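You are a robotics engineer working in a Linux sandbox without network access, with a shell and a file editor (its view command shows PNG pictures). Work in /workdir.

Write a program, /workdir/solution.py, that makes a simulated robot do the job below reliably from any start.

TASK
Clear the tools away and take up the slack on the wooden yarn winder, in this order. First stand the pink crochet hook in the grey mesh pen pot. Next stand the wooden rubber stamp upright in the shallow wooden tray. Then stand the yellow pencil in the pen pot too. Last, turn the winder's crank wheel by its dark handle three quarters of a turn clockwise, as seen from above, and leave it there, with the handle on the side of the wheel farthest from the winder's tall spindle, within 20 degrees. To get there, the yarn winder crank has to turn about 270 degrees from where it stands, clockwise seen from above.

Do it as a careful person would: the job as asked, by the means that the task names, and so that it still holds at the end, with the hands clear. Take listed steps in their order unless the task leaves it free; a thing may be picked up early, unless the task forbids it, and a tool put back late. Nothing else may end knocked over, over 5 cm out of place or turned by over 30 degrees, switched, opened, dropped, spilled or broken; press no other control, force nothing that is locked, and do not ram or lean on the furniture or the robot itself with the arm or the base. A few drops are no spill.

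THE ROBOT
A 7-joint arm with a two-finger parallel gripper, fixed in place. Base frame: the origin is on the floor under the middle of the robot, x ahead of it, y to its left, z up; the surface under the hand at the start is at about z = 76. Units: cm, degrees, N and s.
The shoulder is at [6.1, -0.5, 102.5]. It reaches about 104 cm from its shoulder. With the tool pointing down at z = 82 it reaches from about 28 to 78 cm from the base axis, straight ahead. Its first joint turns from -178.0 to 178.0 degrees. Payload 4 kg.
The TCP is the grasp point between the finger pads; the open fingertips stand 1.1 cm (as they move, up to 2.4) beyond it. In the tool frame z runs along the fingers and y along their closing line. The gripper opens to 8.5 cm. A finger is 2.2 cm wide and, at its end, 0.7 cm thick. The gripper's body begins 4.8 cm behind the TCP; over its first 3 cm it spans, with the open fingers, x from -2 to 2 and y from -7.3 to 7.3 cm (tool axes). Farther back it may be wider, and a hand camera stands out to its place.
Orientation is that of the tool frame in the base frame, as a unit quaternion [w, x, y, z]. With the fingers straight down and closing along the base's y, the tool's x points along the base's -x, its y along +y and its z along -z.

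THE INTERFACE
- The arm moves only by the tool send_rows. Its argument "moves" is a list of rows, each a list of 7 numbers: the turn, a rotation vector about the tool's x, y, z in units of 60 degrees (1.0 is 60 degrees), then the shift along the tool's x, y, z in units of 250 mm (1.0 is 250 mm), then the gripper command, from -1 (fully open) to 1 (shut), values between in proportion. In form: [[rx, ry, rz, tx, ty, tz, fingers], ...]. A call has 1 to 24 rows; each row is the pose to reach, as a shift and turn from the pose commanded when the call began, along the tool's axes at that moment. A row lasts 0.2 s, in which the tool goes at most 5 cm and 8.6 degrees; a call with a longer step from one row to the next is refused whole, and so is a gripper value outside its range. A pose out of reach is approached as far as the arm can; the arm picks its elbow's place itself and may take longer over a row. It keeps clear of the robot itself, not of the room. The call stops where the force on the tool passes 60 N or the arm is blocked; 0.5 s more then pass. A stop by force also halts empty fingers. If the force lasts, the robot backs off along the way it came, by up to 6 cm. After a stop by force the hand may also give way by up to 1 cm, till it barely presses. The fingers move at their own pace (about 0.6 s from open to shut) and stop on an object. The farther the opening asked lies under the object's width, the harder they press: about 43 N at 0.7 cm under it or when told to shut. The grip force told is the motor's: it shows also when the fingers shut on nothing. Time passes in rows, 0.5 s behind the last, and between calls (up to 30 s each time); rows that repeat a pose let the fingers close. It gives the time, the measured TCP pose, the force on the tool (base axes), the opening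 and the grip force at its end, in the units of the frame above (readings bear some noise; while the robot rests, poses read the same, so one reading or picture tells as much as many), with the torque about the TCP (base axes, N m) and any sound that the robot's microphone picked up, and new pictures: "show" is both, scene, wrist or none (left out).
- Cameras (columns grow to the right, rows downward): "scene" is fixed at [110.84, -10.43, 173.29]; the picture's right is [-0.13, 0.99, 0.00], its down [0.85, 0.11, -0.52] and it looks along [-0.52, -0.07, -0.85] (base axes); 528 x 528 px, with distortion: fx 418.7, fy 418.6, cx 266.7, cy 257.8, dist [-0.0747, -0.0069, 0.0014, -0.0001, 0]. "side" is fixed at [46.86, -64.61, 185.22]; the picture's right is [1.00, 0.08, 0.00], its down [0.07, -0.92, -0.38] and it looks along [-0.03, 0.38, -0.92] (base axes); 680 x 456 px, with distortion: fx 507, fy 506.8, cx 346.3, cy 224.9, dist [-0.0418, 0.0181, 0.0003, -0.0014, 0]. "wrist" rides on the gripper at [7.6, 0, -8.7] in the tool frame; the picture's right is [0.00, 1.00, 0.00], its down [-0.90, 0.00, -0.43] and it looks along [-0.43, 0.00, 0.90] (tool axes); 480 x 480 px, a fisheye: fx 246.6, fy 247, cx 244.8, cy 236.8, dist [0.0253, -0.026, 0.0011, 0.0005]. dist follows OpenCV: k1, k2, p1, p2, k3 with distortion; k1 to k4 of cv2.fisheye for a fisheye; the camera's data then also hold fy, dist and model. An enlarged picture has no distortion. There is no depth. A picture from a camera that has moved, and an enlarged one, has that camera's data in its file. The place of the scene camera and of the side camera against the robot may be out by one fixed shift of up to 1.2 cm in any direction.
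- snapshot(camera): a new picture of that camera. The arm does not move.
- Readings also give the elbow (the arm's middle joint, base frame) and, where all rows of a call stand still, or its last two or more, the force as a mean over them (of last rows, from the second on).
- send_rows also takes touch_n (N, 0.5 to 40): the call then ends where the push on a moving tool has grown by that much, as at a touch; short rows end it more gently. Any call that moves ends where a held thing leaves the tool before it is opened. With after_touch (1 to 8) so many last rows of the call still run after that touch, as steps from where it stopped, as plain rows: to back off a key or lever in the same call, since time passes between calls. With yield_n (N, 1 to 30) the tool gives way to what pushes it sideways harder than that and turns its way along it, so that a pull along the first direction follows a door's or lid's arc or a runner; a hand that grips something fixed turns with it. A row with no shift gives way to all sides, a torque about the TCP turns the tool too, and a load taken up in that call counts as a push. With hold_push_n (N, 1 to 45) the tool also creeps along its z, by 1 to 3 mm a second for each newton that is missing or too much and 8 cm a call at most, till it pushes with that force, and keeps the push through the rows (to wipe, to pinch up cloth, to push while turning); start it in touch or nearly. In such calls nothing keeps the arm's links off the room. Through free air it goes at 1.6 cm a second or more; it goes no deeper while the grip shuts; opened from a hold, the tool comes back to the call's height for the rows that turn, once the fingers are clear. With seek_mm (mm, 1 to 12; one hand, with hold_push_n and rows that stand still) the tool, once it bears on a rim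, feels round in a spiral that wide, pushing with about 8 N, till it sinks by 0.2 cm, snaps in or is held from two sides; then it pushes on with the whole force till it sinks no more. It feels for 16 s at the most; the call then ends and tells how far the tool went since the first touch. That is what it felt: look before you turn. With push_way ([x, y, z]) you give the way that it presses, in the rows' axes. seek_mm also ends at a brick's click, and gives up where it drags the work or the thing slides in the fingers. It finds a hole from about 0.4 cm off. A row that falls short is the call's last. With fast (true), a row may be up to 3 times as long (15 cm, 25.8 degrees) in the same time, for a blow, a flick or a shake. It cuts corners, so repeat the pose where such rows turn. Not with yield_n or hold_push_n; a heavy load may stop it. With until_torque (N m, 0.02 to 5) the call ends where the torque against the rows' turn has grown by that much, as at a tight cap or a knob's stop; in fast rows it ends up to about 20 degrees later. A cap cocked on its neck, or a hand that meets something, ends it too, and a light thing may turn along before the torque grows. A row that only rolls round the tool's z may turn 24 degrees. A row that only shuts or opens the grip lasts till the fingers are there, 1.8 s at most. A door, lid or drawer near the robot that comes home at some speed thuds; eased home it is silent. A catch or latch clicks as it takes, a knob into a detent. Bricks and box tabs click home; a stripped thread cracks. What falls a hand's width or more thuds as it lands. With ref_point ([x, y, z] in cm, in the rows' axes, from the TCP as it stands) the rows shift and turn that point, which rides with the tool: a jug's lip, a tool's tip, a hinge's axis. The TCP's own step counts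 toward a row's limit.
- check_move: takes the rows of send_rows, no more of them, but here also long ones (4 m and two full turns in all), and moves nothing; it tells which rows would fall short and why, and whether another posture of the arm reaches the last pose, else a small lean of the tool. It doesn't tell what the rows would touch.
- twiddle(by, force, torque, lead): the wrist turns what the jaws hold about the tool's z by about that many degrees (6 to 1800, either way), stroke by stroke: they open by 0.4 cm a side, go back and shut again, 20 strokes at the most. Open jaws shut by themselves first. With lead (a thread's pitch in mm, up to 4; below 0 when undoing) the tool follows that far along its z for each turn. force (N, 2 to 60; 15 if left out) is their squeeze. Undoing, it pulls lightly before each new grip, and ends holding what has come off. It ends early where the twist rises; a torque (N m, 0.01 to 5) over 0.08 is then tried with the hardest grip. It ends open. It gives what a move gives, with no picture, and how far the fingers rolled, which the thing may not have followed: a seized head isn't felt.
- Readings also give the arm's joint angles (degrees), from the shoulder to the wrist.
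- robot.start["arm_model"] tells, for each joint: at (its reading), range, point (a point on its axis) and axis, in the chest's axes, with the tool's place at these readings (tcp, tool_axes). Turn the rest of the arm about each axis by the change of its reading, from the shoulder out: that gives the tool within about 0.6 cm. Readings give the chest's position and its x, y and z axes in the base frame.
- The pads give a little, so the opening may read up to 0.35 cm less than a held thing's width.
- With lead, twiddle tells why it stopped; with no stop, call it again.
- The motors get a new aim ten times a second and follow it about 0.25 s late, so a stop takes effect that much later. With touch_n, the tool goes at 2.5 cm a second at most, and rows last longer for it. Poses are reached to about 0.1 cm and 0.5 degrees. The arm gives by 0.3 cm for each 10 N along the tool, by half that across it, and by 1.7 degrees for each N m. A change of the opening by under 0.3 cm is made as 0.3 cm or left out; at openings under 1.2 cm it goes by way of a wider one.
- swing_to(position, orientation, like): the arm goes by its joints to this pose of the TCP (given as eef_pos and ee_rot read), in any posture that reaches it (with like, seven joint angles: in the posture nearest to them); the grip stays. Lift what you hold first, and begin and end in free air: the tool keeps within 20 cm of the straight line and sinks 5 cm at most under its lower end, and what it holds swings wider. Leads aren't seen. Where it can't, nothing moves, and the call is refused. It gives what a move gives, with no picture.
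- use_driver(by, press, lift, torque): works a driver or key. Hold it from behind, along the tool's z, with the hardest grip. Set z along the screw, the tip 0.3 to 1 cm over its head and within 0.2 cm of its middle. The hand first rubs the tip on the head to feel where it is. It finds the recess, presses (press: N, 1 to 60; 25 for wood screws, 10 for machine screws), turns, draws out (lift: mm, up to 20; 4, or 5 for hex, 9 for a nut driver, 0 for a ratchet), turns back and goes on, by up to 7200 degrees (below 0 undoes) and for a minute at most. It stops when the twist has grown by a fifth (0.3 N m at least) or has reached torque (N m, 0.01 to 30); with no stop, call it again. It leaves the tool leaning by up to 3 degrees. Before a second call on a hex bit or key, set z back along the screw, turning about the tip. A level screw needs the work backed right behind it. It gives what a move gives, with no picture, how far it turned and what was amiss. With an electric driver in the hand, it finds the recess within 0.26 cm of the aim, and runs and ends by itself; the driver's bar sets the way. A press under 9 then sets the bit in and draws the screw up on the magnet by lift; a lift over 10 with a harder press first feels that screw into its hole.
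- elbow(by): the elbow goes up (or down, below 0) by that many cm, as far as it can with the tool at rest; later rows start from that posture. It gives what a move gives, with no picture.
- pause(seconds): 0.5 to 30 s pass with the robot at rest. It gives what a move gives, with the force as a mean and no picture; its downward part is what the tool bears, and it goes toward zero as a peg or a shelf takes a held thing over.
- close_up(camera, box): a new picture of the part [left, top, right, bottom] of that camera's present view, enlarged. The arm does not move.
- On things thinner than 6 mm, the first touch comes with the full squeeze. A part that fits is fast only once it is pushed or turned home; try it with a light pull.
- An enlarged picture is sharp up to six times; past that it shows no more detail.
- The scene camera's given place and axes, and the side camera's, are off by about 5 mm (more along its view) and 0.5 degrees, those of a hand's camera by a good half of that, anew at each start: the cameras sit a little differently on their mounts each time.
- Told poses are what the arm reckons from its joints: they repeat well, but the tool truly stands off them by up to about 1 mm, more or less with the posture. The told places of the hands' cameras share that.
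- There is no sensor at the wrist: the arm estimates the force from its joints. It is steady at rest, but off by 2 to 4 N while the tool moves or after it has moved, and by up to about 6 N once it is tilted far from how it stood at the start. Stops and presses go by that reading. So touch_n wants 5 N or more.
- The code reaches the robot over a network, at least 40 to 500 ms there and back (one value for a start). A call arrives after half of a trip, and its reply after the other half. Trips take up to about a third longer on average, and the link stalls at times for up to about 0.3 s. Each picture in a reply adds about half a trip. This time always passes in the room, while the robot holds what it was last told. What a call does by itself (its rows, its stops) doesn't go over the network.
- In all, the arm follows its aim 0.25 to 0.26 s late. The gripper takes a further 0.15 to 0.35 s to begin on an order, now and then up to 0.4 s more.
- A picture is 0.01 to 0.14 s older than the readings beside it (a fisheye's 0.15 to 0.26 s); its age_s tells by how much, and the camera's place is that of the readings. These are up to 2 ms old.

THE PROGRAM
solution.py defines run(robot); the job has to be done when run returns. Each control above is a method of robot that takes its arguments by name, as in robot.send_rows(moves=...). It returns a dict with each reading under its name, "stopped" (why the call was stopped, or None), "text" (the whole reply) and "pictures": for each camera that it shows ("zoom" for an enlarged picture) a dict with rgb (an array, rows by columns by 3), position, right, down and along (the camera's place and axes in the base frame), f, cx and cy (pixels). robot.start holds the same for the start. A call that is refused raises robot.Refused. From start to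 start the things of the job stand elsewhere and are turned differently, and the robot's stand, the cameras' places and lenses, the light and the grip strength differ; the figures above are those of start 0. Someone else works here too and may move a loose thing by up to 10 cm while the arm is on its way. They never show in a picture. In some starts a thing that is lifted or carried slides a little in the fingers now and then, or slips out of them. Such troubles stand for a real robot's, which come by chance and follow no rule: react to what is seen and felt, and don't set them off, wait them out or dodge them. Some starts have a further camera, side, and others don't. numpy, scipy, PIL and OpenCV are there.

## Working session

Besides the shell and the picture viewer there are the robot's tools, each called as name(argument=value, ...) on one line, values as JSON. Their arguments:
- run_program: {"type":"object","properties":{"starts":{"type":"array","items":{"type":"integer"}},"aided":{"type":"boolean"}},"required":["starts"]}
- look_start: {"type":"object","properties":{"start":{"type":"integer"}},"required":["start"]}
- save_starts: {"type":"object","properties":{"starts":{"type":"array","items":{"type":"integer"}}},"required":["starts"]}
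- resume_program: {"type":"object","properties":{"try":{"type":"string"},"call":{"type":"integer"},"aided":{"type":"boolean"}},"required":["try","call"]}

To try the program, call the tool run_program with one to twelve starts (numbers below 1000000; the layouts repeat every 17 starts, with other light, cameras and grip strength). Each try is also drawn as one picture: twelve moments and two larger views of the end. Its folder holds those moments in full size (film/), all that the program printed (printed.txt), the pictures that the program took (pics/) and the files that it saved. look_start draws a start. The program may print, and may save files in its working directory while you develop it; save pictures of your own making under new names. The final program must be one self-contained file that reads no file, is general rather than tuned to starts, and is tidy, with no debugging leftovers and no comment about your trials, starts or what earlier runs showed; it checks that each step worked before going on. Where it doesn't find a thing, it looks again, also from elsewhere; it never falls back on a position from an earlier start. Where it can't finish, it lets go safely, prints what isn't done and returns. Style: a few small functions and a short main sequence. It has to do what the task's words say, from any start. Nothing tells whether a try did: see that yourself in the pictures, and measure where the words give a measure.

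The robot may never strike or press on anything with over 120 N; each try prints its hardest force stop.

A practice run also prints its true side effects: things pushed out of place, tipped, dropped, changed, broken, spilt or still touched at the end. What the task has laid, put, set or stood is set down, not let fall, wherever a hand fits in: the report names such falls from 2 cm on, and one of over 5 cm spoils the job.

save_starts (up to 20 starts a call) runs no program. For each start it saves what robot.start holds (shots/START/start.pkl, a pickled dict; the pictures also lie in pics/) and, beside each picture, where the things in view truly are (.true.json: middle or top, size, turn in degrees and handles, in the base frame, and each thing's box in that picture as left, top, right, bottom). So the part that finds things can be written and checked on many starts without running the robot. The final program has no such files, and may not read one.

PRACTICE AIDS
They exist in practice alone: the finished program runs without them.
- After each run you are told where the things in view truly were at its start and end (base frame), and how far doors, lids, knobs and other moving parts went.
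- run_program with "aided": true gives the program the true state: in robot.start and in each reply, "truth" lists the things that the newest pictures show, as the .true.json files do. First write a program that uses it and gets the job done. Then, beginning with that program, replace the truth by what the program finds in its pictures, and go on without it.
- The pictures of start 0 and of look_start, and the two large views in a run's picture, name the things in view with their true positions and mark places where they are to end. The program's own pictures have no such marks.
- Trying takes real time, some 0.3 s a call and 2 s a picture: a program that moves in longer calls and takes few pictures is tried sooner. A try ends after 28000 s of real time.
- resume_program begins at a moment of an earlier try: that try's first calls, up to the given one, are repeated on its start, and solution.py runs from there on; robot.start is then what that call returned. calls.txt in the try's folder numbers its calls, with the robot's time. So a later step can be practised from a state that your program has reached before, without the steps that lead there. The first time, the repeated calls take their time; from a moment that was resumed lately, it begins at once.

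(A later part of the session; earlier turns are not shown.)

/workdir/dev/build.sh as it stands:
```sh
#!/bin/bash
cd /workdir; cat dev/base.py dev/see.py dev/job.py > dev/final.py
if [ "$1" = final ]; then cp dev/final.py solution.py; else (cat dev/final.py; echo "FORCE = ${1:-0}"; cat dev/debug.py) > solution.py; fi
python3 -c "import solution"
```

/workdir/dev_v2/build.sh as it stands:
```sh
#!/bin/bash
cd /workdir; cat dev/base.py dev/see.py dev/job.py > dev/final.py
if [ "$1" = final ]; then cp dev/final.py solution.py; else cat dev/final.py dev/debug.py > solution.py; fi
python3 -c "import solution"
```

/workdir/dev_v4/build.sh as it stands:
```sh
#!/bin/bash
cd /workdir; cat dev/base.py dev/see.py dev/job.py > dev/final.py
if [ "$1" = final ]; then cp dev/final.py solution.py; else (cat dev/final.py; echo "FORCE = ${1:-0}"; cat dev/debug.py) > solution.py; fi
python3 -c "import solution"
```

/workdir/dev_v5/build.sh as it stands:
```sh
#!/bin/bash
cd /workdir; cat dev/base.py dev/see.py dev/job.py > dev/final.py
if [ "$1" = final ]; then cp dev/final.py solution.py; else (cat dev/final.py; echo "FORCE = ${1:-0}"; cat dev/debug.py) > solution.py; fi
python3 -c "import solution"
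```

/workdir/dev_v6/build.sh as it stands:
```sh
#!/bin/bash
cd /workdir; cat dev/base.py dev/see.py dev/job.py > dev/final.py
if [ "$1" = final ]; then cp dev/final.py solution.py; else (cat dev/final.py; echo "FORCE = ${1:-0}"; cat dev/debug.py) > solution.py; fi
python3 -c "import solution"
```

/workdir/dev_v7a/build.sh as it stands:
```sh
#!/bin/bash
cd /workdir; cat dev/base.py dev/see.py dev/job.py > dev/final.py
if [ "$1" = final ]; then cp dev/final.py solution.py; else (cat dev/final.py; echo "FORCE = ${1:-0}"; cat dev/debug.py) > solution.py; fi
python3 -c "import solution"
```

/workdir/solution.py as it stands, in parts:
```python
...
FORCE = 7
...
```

run_program(starts=[1700,1702,1703,1705,1707,1710,1711,1714], aided=true)

```text
start 1700: the program ran to its end; ended at 557 s after 254 calls; force stops 0; side effects: none; picture: runs/027_start1700/film.png
truly, at the start (base frame, cm): crochet hook middle [51.1, -4.5, 76.3], turned 159.0 degrees; pot top [75.1, -30.9, 76.4], turned -29.0 degrees; rubber stamp middle [31.9, -55.9, 79.8], turned 20.0 degrees; wooden tray top [85.3, -9.9, 76.3], turned 156.0 degrees; pencil middle [59.2, -22.4, 76.4], turned -152.0 degrees; yarn winder crank middle [29.5, -47.1, 79.4], turned to 0.0 degrees (shut 0.0, open 360.0); ink pad middle [30.0, -31.5, 76.8], turned -180.0 degrees; yarn winder spindle middle [41.5, -47.5, 83.0], turned to 0.0 degrees (shut 0.0, open 360.0); index card middle [44.5, -27.5, 76.1], turned -177.0 degrees; box lid middle [52.5, -61.5, 83.1], turned -176.0 degrees; desk lamp switch middle [36.3, -71.9, 78.2], slid to -0.0 (shut 0.0, open 0.2); loose yarn middle [57.9, -40.7, 77.3]
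truly, at the end (base frame, cm): crochet hook middle [75.5, -31.6, 82.5], turned 119.0 degrees; pot top [75.1, -30.9, 76.4], turned -30.0 degrees; rubber stamp middle [86.2, -9.0, 80.2], turned 141.0 degrees; wooden tray top [85.3, -9.9, 76.3], turned 156.0 degrees; pencil middle [75.2, -32.8, 83.7], turned -55.0 degrees; yarn winder crank middle [29.1, -47.5, 79.4], turned to 272.7 degrees (shut 0.0, open 360.0); yarn winder spindle middle [41.5, -47.5, 83.0], turned to 818.2 degrees (shut 0.0, open 360.0); loose yarn middle [50.8, -42.0, 79.4]; ink pad middle [30.0, -31.5, 76.8], turned -180.0 degrees; box lid middle [52.5, -61.5, 83.1], turned -176.0 degrees; index card middle [44.5, -27.5, 76.1], turned -177.0 degrees; gift box middle [52.5, -61.5, 80.1], turned -176.0 degrees; desk lamp middle [44.4, -74.5, 98.8], turned 105.0 degrees; desk lamp switch middle [36.3, -71.9, 78.2], slid to -0.0 (shut 0.0, open 0.2); kitchen scale tare button middle [64.5, -63.9, 77.9], slid to -0.0 (shut 0.0, open 0.2)
truly, parts that move: yarn winder crank turns from 0 (shut) to 360 (open) degrees: 0 at the start, -0.3 to 272.7 on the way, 272.7 at the end; yarn winder spindle turns from 0 (shut) to 360 (open) degrees: 0 at the start, -0.9 to 818.2 on the way, 818.2 at the end; desk lamp switch slides from 0 (shut) to 2 (open) mm: -0 at the start, -0 to -0 on the way, -0 at the end; kitchen scale tare button slides from 0 (shut) to 2 (open) mm: -0 at the start, -0 to -0 on the way, -0 at the end; cream second upper arch turns from 0 (shut) to 180 (open) degrees: 168 at the start, 168 to 168 on the way, 168 at the end; cream second lower arch turns from 0 (shut) to 180 (open) degrees: 168 at the start, 168 to 168 on the way, 168 at the end
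the crochet hook slipped out
the rubber stamp slipped out
the fingers did not close on the rubber stamp
the pencil slipped out
the fingers did not close on the pencil
Done.

start 1702: the program ran to its end; ended at 471 s after 222 calls; force stops 0; side effects: none; picture: runs/027_start1702/film.png
truly, at the start (base frame, cm): crochet hook middle [34.0, -27.7, 76.3], turned 144.0 degrees; pot top [84.9, -37.3, 76.4], turned 5.0 degrees; rubber stamp middle [51.1, -47.6, 79.8], turned -21.0 degrees; wooden tray top [89.5, -19.4, 76.3], turned -169.0 degrees; pencil middle [55.8, -21.2, 76.4], turned -81.0 degrees; yarn winder crank middle [34.5, -57.1, 79.4], turned to 0.0 degrees (shut 0.0, open 360.0); ink pad middle [35.0, -41.5, 76.8], turned 180.0 degrees; yarn winder spindle middle [46.5, -57.5, 83.0], turned to 0.0 degrees (shut 0.0, open 360.0); index card middle [49.5, -37.5, 76.1], turned -177.0 degrees
truly, at the end (base frame, cm): crochet hook middle [85.8, -37.5, 82.6], turned 151.0 degrees; pot top [84.9, -37.3, 76.4], turned 5.0 degrees; rubber stamp middle [89.9, -19.2, 80.2], turned -66.0 degrees; wooden tray top [89.5, -19.4, 76.3], turned -169.0 degrees; pencil middle [85.9, -38.5, 83.5], turned 148.0 degrees; yarn winder crank middle [34.1, -57.5, 79.4], turned to 273.6 degrees (shut 0.0, open 360.0); yarn winder spindle middle [46.5, -57.5, 83.0], turned to 820.9 degrees (shut 0.0, open 360.0); loose yarn middle [55.7, -52.0, 79.4]; ink pad middle [35.0, -41.5, 76.8], turned 180.0 degrees; box lid middle [57.5, -71.5, 83.1], turned -176.0 degrees; index card middle [49.5, -37.5, 76.1], turned -177.0 degrees; gift box middle [57.5, -71.5, 80.1], turned -176.0 degrees; desk lamp middle [49.4, -84.5, 98.8], turned 105.0 degrees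; desk lamp switch middle [41.3, -81.9, 78.2], slid to -0.0 (shut 0.0, open 0.2); kitchen scale tare button middle [69.5, -73.9, 77.9], slid to -0.0 (shut 0.0, open 0.2)
truly, parts that move: yarn winder crank turns from 0 (shut) to 360 (open) degrees: 0 at the start, -0.3 to 273.6 on the way, 273.6 at the end; yarn winder spindle turns from 0 (shut) to 360 (open) degrees: 0 at the start, -0.9 to 820.9 on the way, 820.9 at the end; desk lamp switch slides from 0 (shut) to 2 (open) mm: -0 at the start, -0 to -0 on the way, -0 at the end; kitchen scale tare button slides from 0 (shut) to 2 (open) mm: -0 at the start, -0 to -0 on the way, -0 at the end; cream second upper arch turns from 0 (shut) to 180 (open) degrees: 168 at the start, 168 to 168 on the way, 168 at the end; cream second lower arch turns from 0 (shut) to 180 (open) degrees: 168 at the start, 168 to 168 on the way, 168 at the end
the crochet hook slipped out
the rubber stamp slipped out
the pencil slipped out
Done.

start 1703: the program ran to its end; ended at 413 s after 193 calls; force stops 0; side effects: none; picture: runs/027_start1703/film.png
truly, at the start (base frame, cm): crochet hook middle [4.1, -37.2, 76.3], turned -115.0 degrees; pot top [33.8, -42.3, 76.4], turned 51.0 degrees; rubber stamp middle [36.1, -73.7, 79.8], turned -121.0 degrees; wooden tray top [61.5, -47.3, 76.3], turned 170.0 degrees; pencil middle [20.7, -35.7, 76.4], turned -54.0 degrees; yarn winder crank middle [4.5, -72.1, 79.4], turned to 0.0 degrees (shut 0.0, open 360.0); index card middle [19.5, -52.5, 76.1], turned -177.0 degrees; pen pot middle [33.8, -42.3, 80.9], turned 51.0 degrees; ink pad middle [5.0, -56.5, 76.8], turned 180.0 degrees; yarn winder spindle middle [16.5, -72.5, 83.0], turned to 0.0 degrees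 (shut 0.0, open 360.0); loose yarn middle [32.9, -65.7, 77.3]
truly, at the end (base frame, cm): crochet hook middle [31.0, -41.7, 82.8], turned 154.0 degrees; pot top [32.2, -41.5, 76.4], turned 50.0 degrees; rubber stamp middle [61.7, -47.6, 80.2], turned -29.0 degrees; wooden tray top [61.5, -47.3, 76.3], turned 170.0 degrees; pencil middle [33.9, -41.7, 83.6], turned -23.0 degrees; yarn winder crank middle [4.0, -72.5, 79.4], turned to 266.5 degrees (shut 0.0, open 360.0); yarn winder spindle middle [16.5, -72.5, 83.0], turned to 799.4 degrees (shut 0.0, open 360.0); loose yarn middle [25.8, -67.0, 79.3]; ink pad middle [5.0, -56.5, 76.8], turned 180.0 degrees; index card middle [19.5, -52.5, 76.1], turned -177.0 degrees; box lid middle [27.5, -86.5, 83.1], turned -176.0 degrees; gift box middle [27.5, -86.5, 80.1], turned -176.0 degrees; desk lamp middle [19.4, -99.5, 98.8], turned 105.0 degrees; desk lamp switch middle [11.2, -96.9, 78.2], slid to -0.0 (shut 0.0, open 0.2); pen pot middle [32.2, -41.5, 80.9], turned 50.0 degrees; kitchen scale tare button middle [39.5, -88.9, 77.9], slid to -0.0 (shut 0.0, open 0.2)
truly, parts that move: yarn winder crank turns from 0 (shut) to 360 (open) degrees: 0 at the start, 0 to 266.5 on the way, 266.5 at the end; yarn winder spindle turns from 0 (shut) to 360 (open) degrees: 0 at the start, 0 to 799.5 on the way, 799.4 at the end; desk lamp switch slides from 0 (shut) to 2 (open) mm: -0 at the start, -0 to -0 on the way, -0 at the end; kitchen scale tare button slides from 0 (shut) to 2 (open) mm: -0 at the start, -0 to -0 on the way, -0 at the end; cream second upper arch turns from 0 (shut) to 180 (open) degrees: 168 at the start, 168 to 168 on the way, 168 at the end; cream second lower arch turns from 0 (shut) to 180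 (open) degrees: 168 at the start, 168 to 168 on the way, 168 at the end
the crochet hook slipped out
the fingers did not close on the pencil
the pencil slipped out
Done.

start 1705: the program ran to its end; ended at 513 s after 216 calls; force stops 0; side effects: none; picture: runs/027_start1705/film.png
truly, at the start (base frame, cm): crochet hook middle [43.6, 30.7, 76.3], turned 10.0 degrees; pot top [61.3, 34.7, 76.4], turned -11.0 degrees; rubber stamp middle [69.9, 24.5, 80.0], turned -145.0 degrees; wooden tray top [46.8, 64.9, 76.3], turned 50.0 degrees; pencil middle [40.0, 17.2, 76.4], turned -42.0 degrees; yarn winder crank middle [82.1, 4.5, 79.4], turned to 0.0 degrees (shut 0.0, open 360.0); ink pad middle [66.5, 5.0, 76.8], turned -90.0 degrees
truly, at the end (base frame, cm): crochet hook middle [61.6, 34.3, 82.6], turned -85.0 degrees; pot top [61.4, 33.4, 76.4], turned -12.0 degrees; rubber stamp middle [46.6, 64.6, 80.2], turned -100.0 degrees; wooden tray top [46.8, 64.9, 76.3], turned 50.0 degrees; pencil middle [60.6, 34.9, 83.5], turned -88.0 degrees; yarn winder crank middle [82.5, 4.0, 79.4], turned to 271.1 degrees (shut 0.0, open 360.0); yarn winder spindle middle [82.5, 16.5, 83.0], turned to 813.4 degrees (shut 0.0, open 360.0); ink pad middle [66.5, 5.0, 76.8], turned -90.0 degrees; loose yarn middle [77.0, 25.7, 79.4]; index card middle [62.5, 19.5, 76.1], turned -87.0 degrees; pen pot middle [61.4, 33.4, 80.9], turned -12.0 degrees; box lid middle [96.5, 27.5, 83.1], turned -86.0 degrees; gift box middle [96.5, 27.5, 80.1], turned -86.0 degrees; desk lamp middle [109.5, 19.4, 98.8], turned -165.0 degrees; desk lamp switch middle [106.9, 11.2, 78.2], slid to -0.0 (shut 0.0, open 0.2)
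truly, parts that move: yarn winder crank turns from 0 (shut) to 360 (open) degrees: 0 at the start, 0 to 271.1 on the way, 271.1 at the end; yarn winder spindle turns from 0 (shut) to 360 (open) degrees: 0 at the start, 0 to 813.4 on the way, 813.4 at the end; desk lamp switch slides from 0 (shut) to 2 (open) mm: -0 at the start, -0 to -0 on the way, -0 at the end; kitchen scale tare button slides from 0 (shut) to 2 (open) mm: -0 at the start, -0 to -0 on the way, -0 at the end; cream second upper arch turns from 0 (shut) to 180 (open) degrees: 168 at the start, 168 to 168 on the way, 168 at the end; cream second lower arch turns from 0 (shut) to 180 (open) degrees: 168 at the start, 168 to 168 on the way, 168 at the end
the crochet hook slipped out
the rubber stamp slipped out
the pencil slipped out
Done.

start 1707: the program ran to its end; ended at 392 s after 186 calls; force stops 0; side effects: none; picture: runs/027_start1707/film.png
truly, at the start (base frame, cm): crochet hook middle [45.6, 4.4, 76.3], turned 159.0 degrees; pot top [67.6, 26.5, 76.4], turned -56.0 degrees; rubber stamp middle [75.9, 0.5, 80.0], turned 80.0 degrees; wooden tray top [81.5, 42.7, 76.3], turned 100.0 degrees; pencil middle [52.2, 20.7, 76.4], turned -144.0 degrees; yarn winder crank middle [68.3, -19.5, 79.4], turned to 0.0 degrees (shut 0.0, open 360.0); ink pad middle [57.6, -8.1, 76.8], turned -135.0 degrees; yarn winder spindle middle [77.1, -11.3, 83.0], turned to 0.0 degrees (shut 0.0, open 360.0); index card middle [65.1, 5.0, 76.1], turned -132.0 degrees; loose yarn middle [83.9, 5.2, 77.3]; pen pot middle [67.6, 26.5, 80.9], turned -56.0 degrees; box lid middle [94.8, -13.4, 83.1], turned -131.0 degrees
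truly, at the end (base frame, cm): crochet hook middle [68.2, 26.1, 82.5], turned 151.0 degrees; pot top [67.5, 26.5, 76.4], turned -56.0 degrees; rubber stamp middle [81.4, 42.8, 80.2], turned 143.0 degrees; wooden tray top [81.5, 42.6, 76.3], turned 100.0 degrees; pencil middle [69.3, 26.5, 83.7], turned -32.0 degrees; yarn winder crank middle [68.3, -20.1, 79.4], turned to 264.8 degrees (shut 0.0, open 360.0); yarn winder spindle middle [77.1, -11.3, 83.0], turned to 794.5 degrees (shut 0.0, open 360.0); loose yarn middle [79.8, -0.7, 79.4]; ink pad middle [57.6, -8.1, 76.8], turned -135.0 degrees; index card middle [65.1, 5.0, 76.1], turned -132.0 degrees; box lid middle [94.8, -13.4, 83.1], turned -131.0 degrees; gift box middle [94.8, -13.4, 80.1], turned -131.0 degrees; desk lamp middle [98.3, -28.3, 98.8], turned 150.0 degrees; desk lamp switch middle [90.6, -32.2, 78.2], slid to -0.0 (shut 0.0, open 0.2); kitchen scale tare button middle [104.9, -6.6, 77.9], slid to -0.0 (shut 0.0, open 0.2)
truly, parts that move: yarn winder crank turns from 0 (shut) to 360 (open) degrees: 0 at the start, -0.8 to 264.8 on the way, 264.8 at the end; yarn winder spindle turns from 0 (shut) to 360 (open) degrees: 0 at the start, -2.3 to 794.5 on the way, 794.5 at the end; desk lamp switch slides from 0 (shut) to 2 (open) mm: -0 at the start, -0 to -0 on the way, -0 at the end; kitchen scale tare button slides from 0 (shut) to 2 (open) mm: -0 at the start, -0 to -0 on the way, -0 at the end; cream second upper arch turns from 0 (shut) to 180 (open) degrees: 168 at the start, 168 to 168 on the way, 168 at the end; cream second lower arch turns from 0 (shut) to 180 (open) degrees: 168 at the start, 168 to 168 on the way, 168 at the end
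the crochet hook slipped out
the pencil slipped out
Done.

start 1710: the program ran to its end; ended at 479 s after 205 calls; force stops 0; side effects: none; picture: runs/027_start1710/film.png
truly, at the start (base frame, cm): crochet hook middle [33.1, 45.8, 76.3], turned 167.0 degrees; pot top [48.4, 52.2, 76.4], turned -85.0 degrees; rubber stamp middle [62.9, 40.6, 79.8], turned 99.0 degrees; wooden tray top [42.9, 74.4, 76.3], turned -86.0 degrees; pencil middle [35.6, 26.3, 76.4], turned 52.0 degrees; yarn winder crank middle [72.1, 24.5, 79.4], turned to 0.0 degrees (shut 0.0, open 360.0); ink pad middle [56.5, 25.0, 76.8], turned -90.0 degrees; index card middle [52.5, 39.5, 76.1], turned -87.0 degrees; yarn winder spindle middle [72.5, 36.5, 83.0], turned to 0.0 degrees (shut 0.0, open 360.0); pen pot middle [48.4, 52.2, 80.9], turned -85.0 degrees; loose yarn middle [65.7, 52.9, 77.3]
truly, at the end (base frame, cm): crochet hook middle [48.2, 53.1, 82.6], turned -85.0 degrees; pot top [48.4, 52.2, 76.4], turned -85.0 degrees; rubber stamp middle [43.2, 74.6, 80.2], turned 107.0 degrees; wooden tray top [42.9, 74.4, 76.3], turned -86.0 degrees; pencil middle [49.8, 53.8, 84.3], turned 77.0 degrees; yarn winder crank middle [72.5, 24.1, 79.4], turned to 271.6 degrees (shut 0.0, open 360.0); yarn winder spindle middle [72.5, 36.5, 83.0], turned to 814.7 degrees (shut 0.0, open 360.0); loose yarn middle [67.0, 45.8, 79.5]; ink pad middle [56.5, 25.0, 76.8], turned -90.0 degrees; index card middle [52.5, 39.5, 76.1], turned -87.0 degrees; box lid middle [86.5, 47.5, 83.1], turned -86.0 degrees; gift box middle [86.5, 47.5, 80.1], turned -86.0 degrees; pen pot middle [48.4, 52.2, 80.9], turned -85.0 degrees; desk lamp middle [99.5, 39.4, 98.8], turned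 -165.0 degrees; desk lamp switch middle [96.9, 31.2, 78.2], slid to -0.0 (shut 0.0, open 0.2); kitchen scale tare button middle [88.9, 59.5, 77.9], slid to -0.0 (shut 0.0, open 0.2)
truly, parts that move: yarn winder crank turns from 0 (shut) to 360 (open) degrees: 0 at the start, -4.8 to 271.6 on the way, 271.6 at the end; yarn winder spindle turns from 0 (shut) to 360 (open) degrees: 0 at the start, -14.3 to 814.7 on the way, 814.7 at the end; desk lamp switch slides from 0 (shut) to 2 (open) mm: -0 at the start, -0 to -0 on the way, -0 at the end; kitchen scale tare button slides from 0 (shut) to 2 (open) mm: -0 at the start, -0 to -0 on the way, -0 at the end; cream second upper arch turns from 0 (shut) to 180 (open) degrees: 168 at the start, 168 to 168 on the way, 168 at the end; cream second lower arch turns from 0 (shut) to 180 (open) degrees: 168 at the start, 168 to 168 on the way, 168 at the end
the crochet hook slipped out
the rubber stamp slipped out
the pencil slipped out
Done.

start 1711: the program ran to its end; ended at 459 s after 212 calls; force stops 0; side effects: none; picture: runs/027_start1711/film.png
truly, at the start (base frame, cm): crochet hook middle [49.3, -7.0, 76.3], turned -3.0 degrees; pot top [37.0, 18.3, 76.4], turned 125.0 degrees; rubber stamp middle [70.2, 3.9, 79.9], turned 52.0 degrees; wooden tray top [46.5, 55.0, 76.3], turned -109.0 degrees; pencil middle [45.9, -11.6, 76.4], turned -170.0 degrees; yarn winder crank middle [82.1, -15.5, 79.4], turned to 0.0 degrees (shut 0.0, open 360.0); ink pad middle [66.5, -15.0, 76.8], turned -90.0 degrees; index card middle [62.5, -0.5, 76.1], turned -87.0 degrees; yarn winder spindle middle [82.5, -3.5, 83.0], turned to 0.0 degrees (shut 0.0, open 360.0); pen pot middle [37.0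, 18.3, 80.9], turned 125.0 degrees; loose yarn middle [75.7, 12.9, 77.3]
truly, at the end (base frame, cm): crochet hook middle [37.3, 19.4, 82.8], turned 114.0 degrees; pot top [37.1, 18.2, 76.4], turned 125.0 degrees; rubber stamp middle [46.4, 55.0, 80.2], turned 163.0 degrees; wooden tray top [46.5, 55.0, 76.3], turned -109.0 degrees; pencil middle [37.9, 16.8, 83.5], turned 132.0 degrees; yarn winder crank middle [82.5, -15.9, 79.4], turned to 267.1 degrees (shut 0.0, open 360.0); yarn winder spindle middle [82.5, -3.5, 83.0], turned to 801.2 degrees (shut 0.0, open 360.0); loose yarn middle [76.9, 6.1, 79.5]; ink pad middle [66.5, -15.0, 76.8], turned -90.0 degrees; index card middle [62.5, -0.5, 76.1], turned -87.0 degrees; box lid middle [96.5, 7.5, 83.1], turned -86.0 degrees; gift box middle [96.5, 7.5, 80.1], turned -86.0 degrees; desk lamp middle [109.5, -0.6, 98.8], turned -165.0 degrees; desk lamp switch middle [106.9, -8.7, 78.2], slid to -0.0 (shut 0.0, open 0.2); kitchen scale tare button middle [98.9, 19.5, 77.9], slid to -0.0 (shut 0.0, open 0.2)
truly, parts that move: yarn winder crank turns from 0 (shut) to 360 (open) degrees: 0 at the start, -2 to 267.1 on the way, 267.1 at the end; yarn winder spindle turns from 0 (shut) to 360 (open) degrees: 0 at the start, -6 to 801.2 on the way, 801.2 at the end; desk lamp switch slides from 0 (shut) to 2 (open) mm: -0 at the start, -0 to -0 on the way, -0 at the end; kitchen scale tare button slides from 0 (shut) to 2 (open) mm: -0 at the start, -0 to -0 on the way, -0 at the end; cream second upper arch turns from 0 (shut) to 180 (open) degrees: 168 at the start, 168 to 168 on the way, 168 at the end; cream second lower arch turns from 0 (shut) to 180 (open) degrees: 168 at the start, 168 to 168 on the way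, 168 at the end
the crochet hook slipped out
the rubber stamp slipped out
the pencil slipped out
Done.

start 1714: the program ran to its end; ended at 486 s after 201 calls; force stops 0; side effects: none; picture: runs/027_start1714/film.png
truly, at the start (base frame, cm): crochet hook middle [50.4, -10.6, 76.3], turned -48.0 degrees; pot top [75.6, -10.8, 76.4], turned -89.0 degrees; rubber stamp middle [66.8, -40.1, 77.4], turned -19.0 degrees; wooden tray top [83.5, 22.3, 76.3], turned -2.0 degrees; pencil middle [37.6, -20.8, 76.4], turned -73.0 degrees; yarn winder crank middle [61.2, -54.8, 79.4], turned to 0.0 degrees (shut 0.0, open 360.0); index card middle [58.0, -30.4, 76.1], turned -132.0 degrees; pen pot middle [75.6, -10.8, 80.9], turned -89.0 degrees; ink pad middle [50.5, -43.5, 76.8], turned -135.0 degrees; loose yarn middle [76.8, -30.2, 77.3]; yarn winder spindle middle [70.0, -46.7, 83.0], turned to 0.0 degrees (shut 0.0, open 360.0)
truly, at the end (base frame, cm): crochet hook middle [76.4, -11.7, 82.7], turned -62.0 degrees; pot top [75.6, -10.8, 76.4], turned -89.0 degrees; rubber stamp middle [83.1, 22.6, 80.2], turned 166.0 degrees; wooden tray top [83.5, 22.3, 76.3], turned -2.0 degrees; pencil middle [75.7, -12.5, 83.6], turned 122.0 degrees; yarn winder crank middle [61.2, -55.4, 79.4], turned to 271.5 degrees (shut 0.0, open 360.0); yarn winder spindle middle [70.0, -46.7, 83.0], turned to 814.6 degrees (shut 0.0, open 360.0); ink pad middle [50.5, -43.5, 76.8], turned -135.0 degrees; loose yarn middle [72.7, -36.2, 79.4]; index card middle [58.0, -30.4, 76.1], turned -132.0 degrees; box lid middle [87.7, -48.8, 83.1], turned -131.0 degrees; gift box middle [87.7, -48.8, 80.1], turned -131.0 degrees; desk lamp middle [91.2, -63.7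, 98.8], turned 150.0 degrees; pen pot middle [75.6, -10.8, 80.9], turned -89.0 degrees; desk lamp switch middle [83.5, -67.6, 78.2], slid to -0.0 (shut 0.0, open 0.2)
truly, parts that move: yarn winder crank turns from 0 (shut) to 360 (open) degrees: 0 at the start, 0 to 271.5 on the way, 271.5 at the end; yarn winder spindle turns from 0 (shut) to 360 (open) degrees: 0 at the start, 0 to 814.6 on the way, 814.6 at the end; desk lamp switch slides from 0 (shut) to 2 (open) mm: -0 at the start, -0 to -0 on the way, -0 at the end; kitchen scale tare button slides from 0 (shut) to 2 (open) mm: -0 at the start, -0 to -0 on the way, -0 at the end; cream second upper arch turns from 0 (shut) to 180 (open) degrees: 168 at the start, 168 to 168 on the way, 168 at the end; cream second lower arch turns from 0 (shut) to 180 (open) degrees: 168 at the start, 168 to 168 on the way, 168 at the end
the crochet hook slipped out
the rubber stamp slipped out
the pencil slipped out
Done.
```

```bash
cd /workdir && python3 dev/summ.py 027_start1700 027_start1703 027_start1705 027_start1710 | cut -c1-1800
```

```text
== runs/027_start1700
:search pencil none (0.1s) 19:grip 0.61 34.8N 22:hand[-0.1 -0.  -0.1] 70 [87.9, 102.4] note FORCED DROP of crochet hook at row 1 26:grip 0.0 29.5N 26:STOP z98.5 forced drop 26:hand[7.1 0.4 7.7] 57 [76.1, 88.9] note the crochet hook slipped out 46:grip 2.85 37.2N note FORCED DROP of rubber stamp at row 11 47:grip 0.0 30.0N 47:STOP z86.8 forced drop 47:hand[ 1.6 -5.9  7.5] 90 [76.0, 78.8] note the rubber stamp slipped out 68:grip 2.13 36.9N 69:hand[-0.6  0.1  0.4] 89 [84.4, 87.3] DOWN
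 89:grip 0.0 26.4N 89:STOP z79.0 stopped in row 2: the held thing left the tool; the commanded pose is  89:MOVED rubber stamp [66.0, -49.7, 77.4] -> [ 64.4 -54. 77.4] 159.0 90 note the fingers did not close on the rubber stamp 108:grip 2.85 36.5N 109:hand[-0.6  0.   0.5] 0 [79.8, 87.5] DOWN
 117:see rubber stamp 0.42 err[0.56 0.26] 133:grip 0.76 37.0N note FORCED DROP of pencil at row 3 136:grip 0.0 29.4N 136:STOP z85.7 forced drop 136:hand[-3.1 -1.4  5.9] 0 [76.0, 76.8] note the pencil slipped out 142:see pencil 0.46 err[ 0.08 -0.44] 149:MOVED pencil [58.6, -23.4, 76.4] -> [ 61.6 -23.2 76.4] -135.0 0 150:MOVED pencil [61.6, -23.2, 76.4] -> [ 64.5 -23.2 76.4] -133.0 36 152:grip 0.0 30.2N note the fingers did not close on the pencil 171:grip 0.65 36.3N 174:hand[-0.1 -0.  -0.1] 74 [89.9, 106.4] 182:MOVED pencil [74.3, -32.2, 84.6] -> [ 75.2 -32.8 83.7] -55.0 64 DOWN
 198:grip 1.82 18.3N crank -0.3 crank 59.3 209:grip 1.94 19.2N crank 59.6 crank 131.9 crank 132.1 220:grip 1.94 18.7N crank 133.9 crank 197.5 crank 197.7 231:grip 1.94 18.8N crank 197.4 232:F13 crank 259.2 crank 259.9 242:grip 1.86 18.6N crank 259.8 crank 272.4 crank 272.7 note Done.
== runs/027_start1703
18:grip 0.59 20.6N 21:hand[-1.3  0.3 -0.5] 73 [88.9, 103.7] note FORCED DROP of crochet hook at row 8 25:grip 0.0 17.9N 25:STOP z97.1 forced drop 25:hand[ 5.4 -0.1  5.9] 58 [76.3, 89.3] note the crochet hook slipped out 46:grip 2.81 21.8N 46:MOVED rubber stamp [36.1, -73.7, 79.8] -> [ 36.4 -73.9 79.9] -121.0 5 47:hand[ 0.   0.3 -0. ] 5 [79.9, 87.8] note FORCED DROP of rubber stamp at row 5 48:STOP z83.2 forced drop 49:MOVED rubber stamp [61.9, -47.3, 80.3] -> [ 61.7 -47.6 80.2] -29.0 0 DOWN
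 61:see pencil 0.87 err[ 1.05 -0.36] 68:MOVED pencil [20.7, -35.7, 76.4] -> [ 20.1 -35.4 76.4] -53.0 0 69:MOVED pencil [20.1, -35.4, 76.4] -> [ 12.7 -31.1 76.4] -53.0 0 71:grip 0.0 18.0N note the fingers did not close on the pencil 91:grip 0.74 21.7N note FORCED DROP of pencil at row 15 94:grip 0.0 18.3N 94:STOP z105.9 forced drop 94:hand[15.1  5.7 17.4] 126 [75.8, 76.9] note the pencil slipped out 110:grip 0.74 21.9N 113:hand[0.6 0.3 0.2] 105 [89.8, 106.4] 120:MOVED crochet hook [32.6, -42.5, 82.8] -> [ 31. -41.7 82.8] 154.0 58 120:MOVED pot_top [33.8, -42.3, 76.4] -> [ 32.2 -41.5 76.4] 50.0 None 120:hand[ 0.9  0.3 -0.7] 115 [77.1, 92.7] 121:MOVED pencil [34.7, -41.3, 84.9] -> [ 33.9 -41.7 83.6] -23.0 115 DOWN
 137:grip 1.91 22.3N crank 6.8 crank 67.2 crank 67.1 148:grip 1.83 4.5N crank 66.5 149:grip 1.87 22.0N crank 119.4 crank 121.2 159:grip 1.91 22.0N crank 114.9 crank 186.4 crank 186.7 170:grip 1.91 21.5N crank 179.9 crank 218.3 crank 218.4 181:grip 1.91 21.4N crank 214.9 crank 266.5 note Done.
== runs/027_start1705
18:grip 0.59 22.7N note FORCED DROP of crochet hook at row 11 21:grip 0.0 19.6N 21:STOP z90.4 forced drop 21:hand[1.1 4.6 8.3] 12 [75.9, 76.7] note the crochet hook slipped out 37:grip 0.59 22.8N 40:hand[ 0.3 -0.   0.1] 70 [87.4, 102.0] 47:hand[ 0.6 -0.  -0.4] 64 [76.6, 90.5] 47:MOVED pot_top [61.3, 34.7, 76.4] -> [61.4 33.5 76.4] -12.0 None 48:MOVED crochet hook [61.6, 35.1, 83.5] -> [61.6 34.6 82.7] -86.0 57 DOWN
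 69:grip 2.81 23.4N 69:MOVED rubber stamp [69.9, 24.5, 80.0] -> [69.8 24.8 80. ] -145.0 3 note FORCED DROP of rubber stamp at row 7 70:grip 0.0 19.4N 70:STOP z87.4 forced drop 70:hand[-1.2  1.   4.4] 0 [76.0, 83.6] note the rubber stamp slipped out 72:TEXT ['out of reach, approached as far as the arm can: row 7 (row 7: joint 4 at its end (1 is at the shoulder); short by 0.9 cm and 0.0 degrees)'] 88:grip 2.84 23.9N 89:hand[-0.4  0.1  0.4] 4 [79.1, 87.1] DOWN
 97:see rubber stamp 0.44 err[-0.16  0.13] 113:grip 0.77 23.8N note FORCED DROP of pencil at row 18 116:grip 0.0 18.2N 116:STOP z89.6 forced drop 116:hand[-2.8  4.7  7.3] 18 [75.9, 76.9] note the pencil slipped out 132:grip 0.77 24.6N 135:hand[-0.4  0.1 -0.1] 71 [90.2, 106.7] 143:MOVED crochet hook [61.6, 34.6, 82.7] -> [61.6 34.3 82.6] -85.0 57 143:MOVED pencil [60.3, 35.2, 84.6] -> [60.6 34.9 83.5] -88.0 55 DOWN
 160:grip 1.89 20.1N crank 1.8 crank 64.5 crank 64.6 171:grip 1.84 19.3N crank 64.7 crank 125.6 182:grip 1.92 19.5N crank 125.8 crank 198.1 crank 198.4 193:grip 1.92 18.5N crank 198.0 crank 260.9 crank 261.2 204:grip 1.89 18.8N crank 261.7 crank 271.0 crank 271.1 note Done.
== runs/027_start1710
17:grip 0.61 21.1N note FORCED DROP of crochet hook at row 3 20:grip 0.0 18.6N 20:STOP z85.0 forced drop 20:hand[-3.4  1.6  5. ] 11 [75.9, 76.7] note the crochet hook slipped out 36:grip 0.61 21.6N 39:hand[-0.1 -0.2 -0. ] 39 [80.8, 88.1] 48:MOVED crochet hook [48.2, 52.7, 83.4] -> [48.3 53. 82.5] -84.0 54 DOWN
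 69:grip 2.72 22.8N note FORCED DROP of rubber stamp at row 6 70:grip 0.0 16.3N 70:STOP z86.7 forced drop 70:hand[0.  6.1 7. ] 93 [75.8, 79.2] note the rubber stamp slipped out 91:grip 2.86 23.1N 92:hand[-0.1  0.   0.2] 92 [84.8, 88.3] DOWN
 112:grip 2.89 22.2N 113:hand[-0.5 -0.   0.3] 1 [79.0, 86.7] DOWN
 121:see rubber stamp 0.47 err[0.28 0.16] 138:grip 0.75 23.5N 141:hand[-0.1 -0.3  0. ] 70 [90.4, 106.8] note FORCED DROP of pencil at row 6 145:grip 0.0 17.7N 145:STOP z98.6 forced drop 145:hand[ 5.  -0.8  5.6] 83 [77.1, 91.4] note the pencil slipped out 160:grip 1.9 18.2N crank -4.8 crank 56.3 171:grip 1.87 18.7N crank 57.7 crank 144.0 crank 145.3 182:grip 1.87 18.7N crank 151.2 crank 215.9 crank 216.1 193:grip 1.84 17.6N crank 219.7 crank 271.5 crank 271.6 note Done.
```

```bash
cd /workdir && dev/build.sh final && awk 'length>120{print FILENAME": "FNR" "length}' solution.py; wc -l solution.py; python3 - <<'E'
import ast,re,collections
src=open('solution.py').read(); t=ast.parse(src)
names=collections.Counter(re.findall(r'[A-Za-z_]\w*',src))
for n in ast.walk(t):
    if isinstance(n,(ast.FunctionDef,ast.ClassDef)) and names[n.name]<2 : print('unused def',n.name)
    if isinstance(n,(ast.Import,ast.ImportFrom)):
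        for a in n.names:
            if names[(a.asname or a.name).split('.')[0]]<2: print('unused import',a.name)
    if isinstance(n,ast.FunctionDef):
        st={x.id for x in ast.walk(n) if isinstance(x,ast.Name) and isinstance(x.ctx,ast.Store)}|{a.arg for a in n.args.args}
        ld={x.id for x in ast.walk(n) if isinstance(x,ast.Name) and isinstance(x.ctx,ast.Load)}
        if st-ld-{'_','self'}: print(n.name,'unused',st-ld-{'_','self'})
        if n.end_lineno-n.lineno>22: print('long',n.name,n.end_lineno-n.lineno)
print(re.findall(r'.*(?:open\(|truth|FORCE|pickle|json|debug|trial).*',src))
E
grep -n "#" solution.py
```

```text
994 solution.py
unused def run
[]
18:TABLE = 76.0        # height of the table top
19:FULL_OPENING = 8.5  # of the gripper
20:LIFT = 12.0         # how far above a grasp the hand arrives
21:BALL = 2.35         # from the stamp's middle to the middle of its ball
22:CRANK = 3.6         # from the wheel's axis to its handle
23:CRANK_LAG = 7.0     # how far the handle trails the hand that leads it
24:FAINT = 0.3         # the lowest score that counts as a match
31:# ---------------------------------------------------------------- geometry
120:# ---------------------------------------------------------------- the arm
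203:# ---------------------------------------------------------------- the things
251:# ---------------------------------------------------------------- seeing
486:# ---------------------------------------------------------------- grasps and goals
550:# ---------------------------------------------------------------- working at the table
561:    # looking
659:    # planning
768:    # moving
896:# ---------------------------------------------------------------- the steps
897:# Each one looks first: it tells that its part of the job is done, or else works at it.
```

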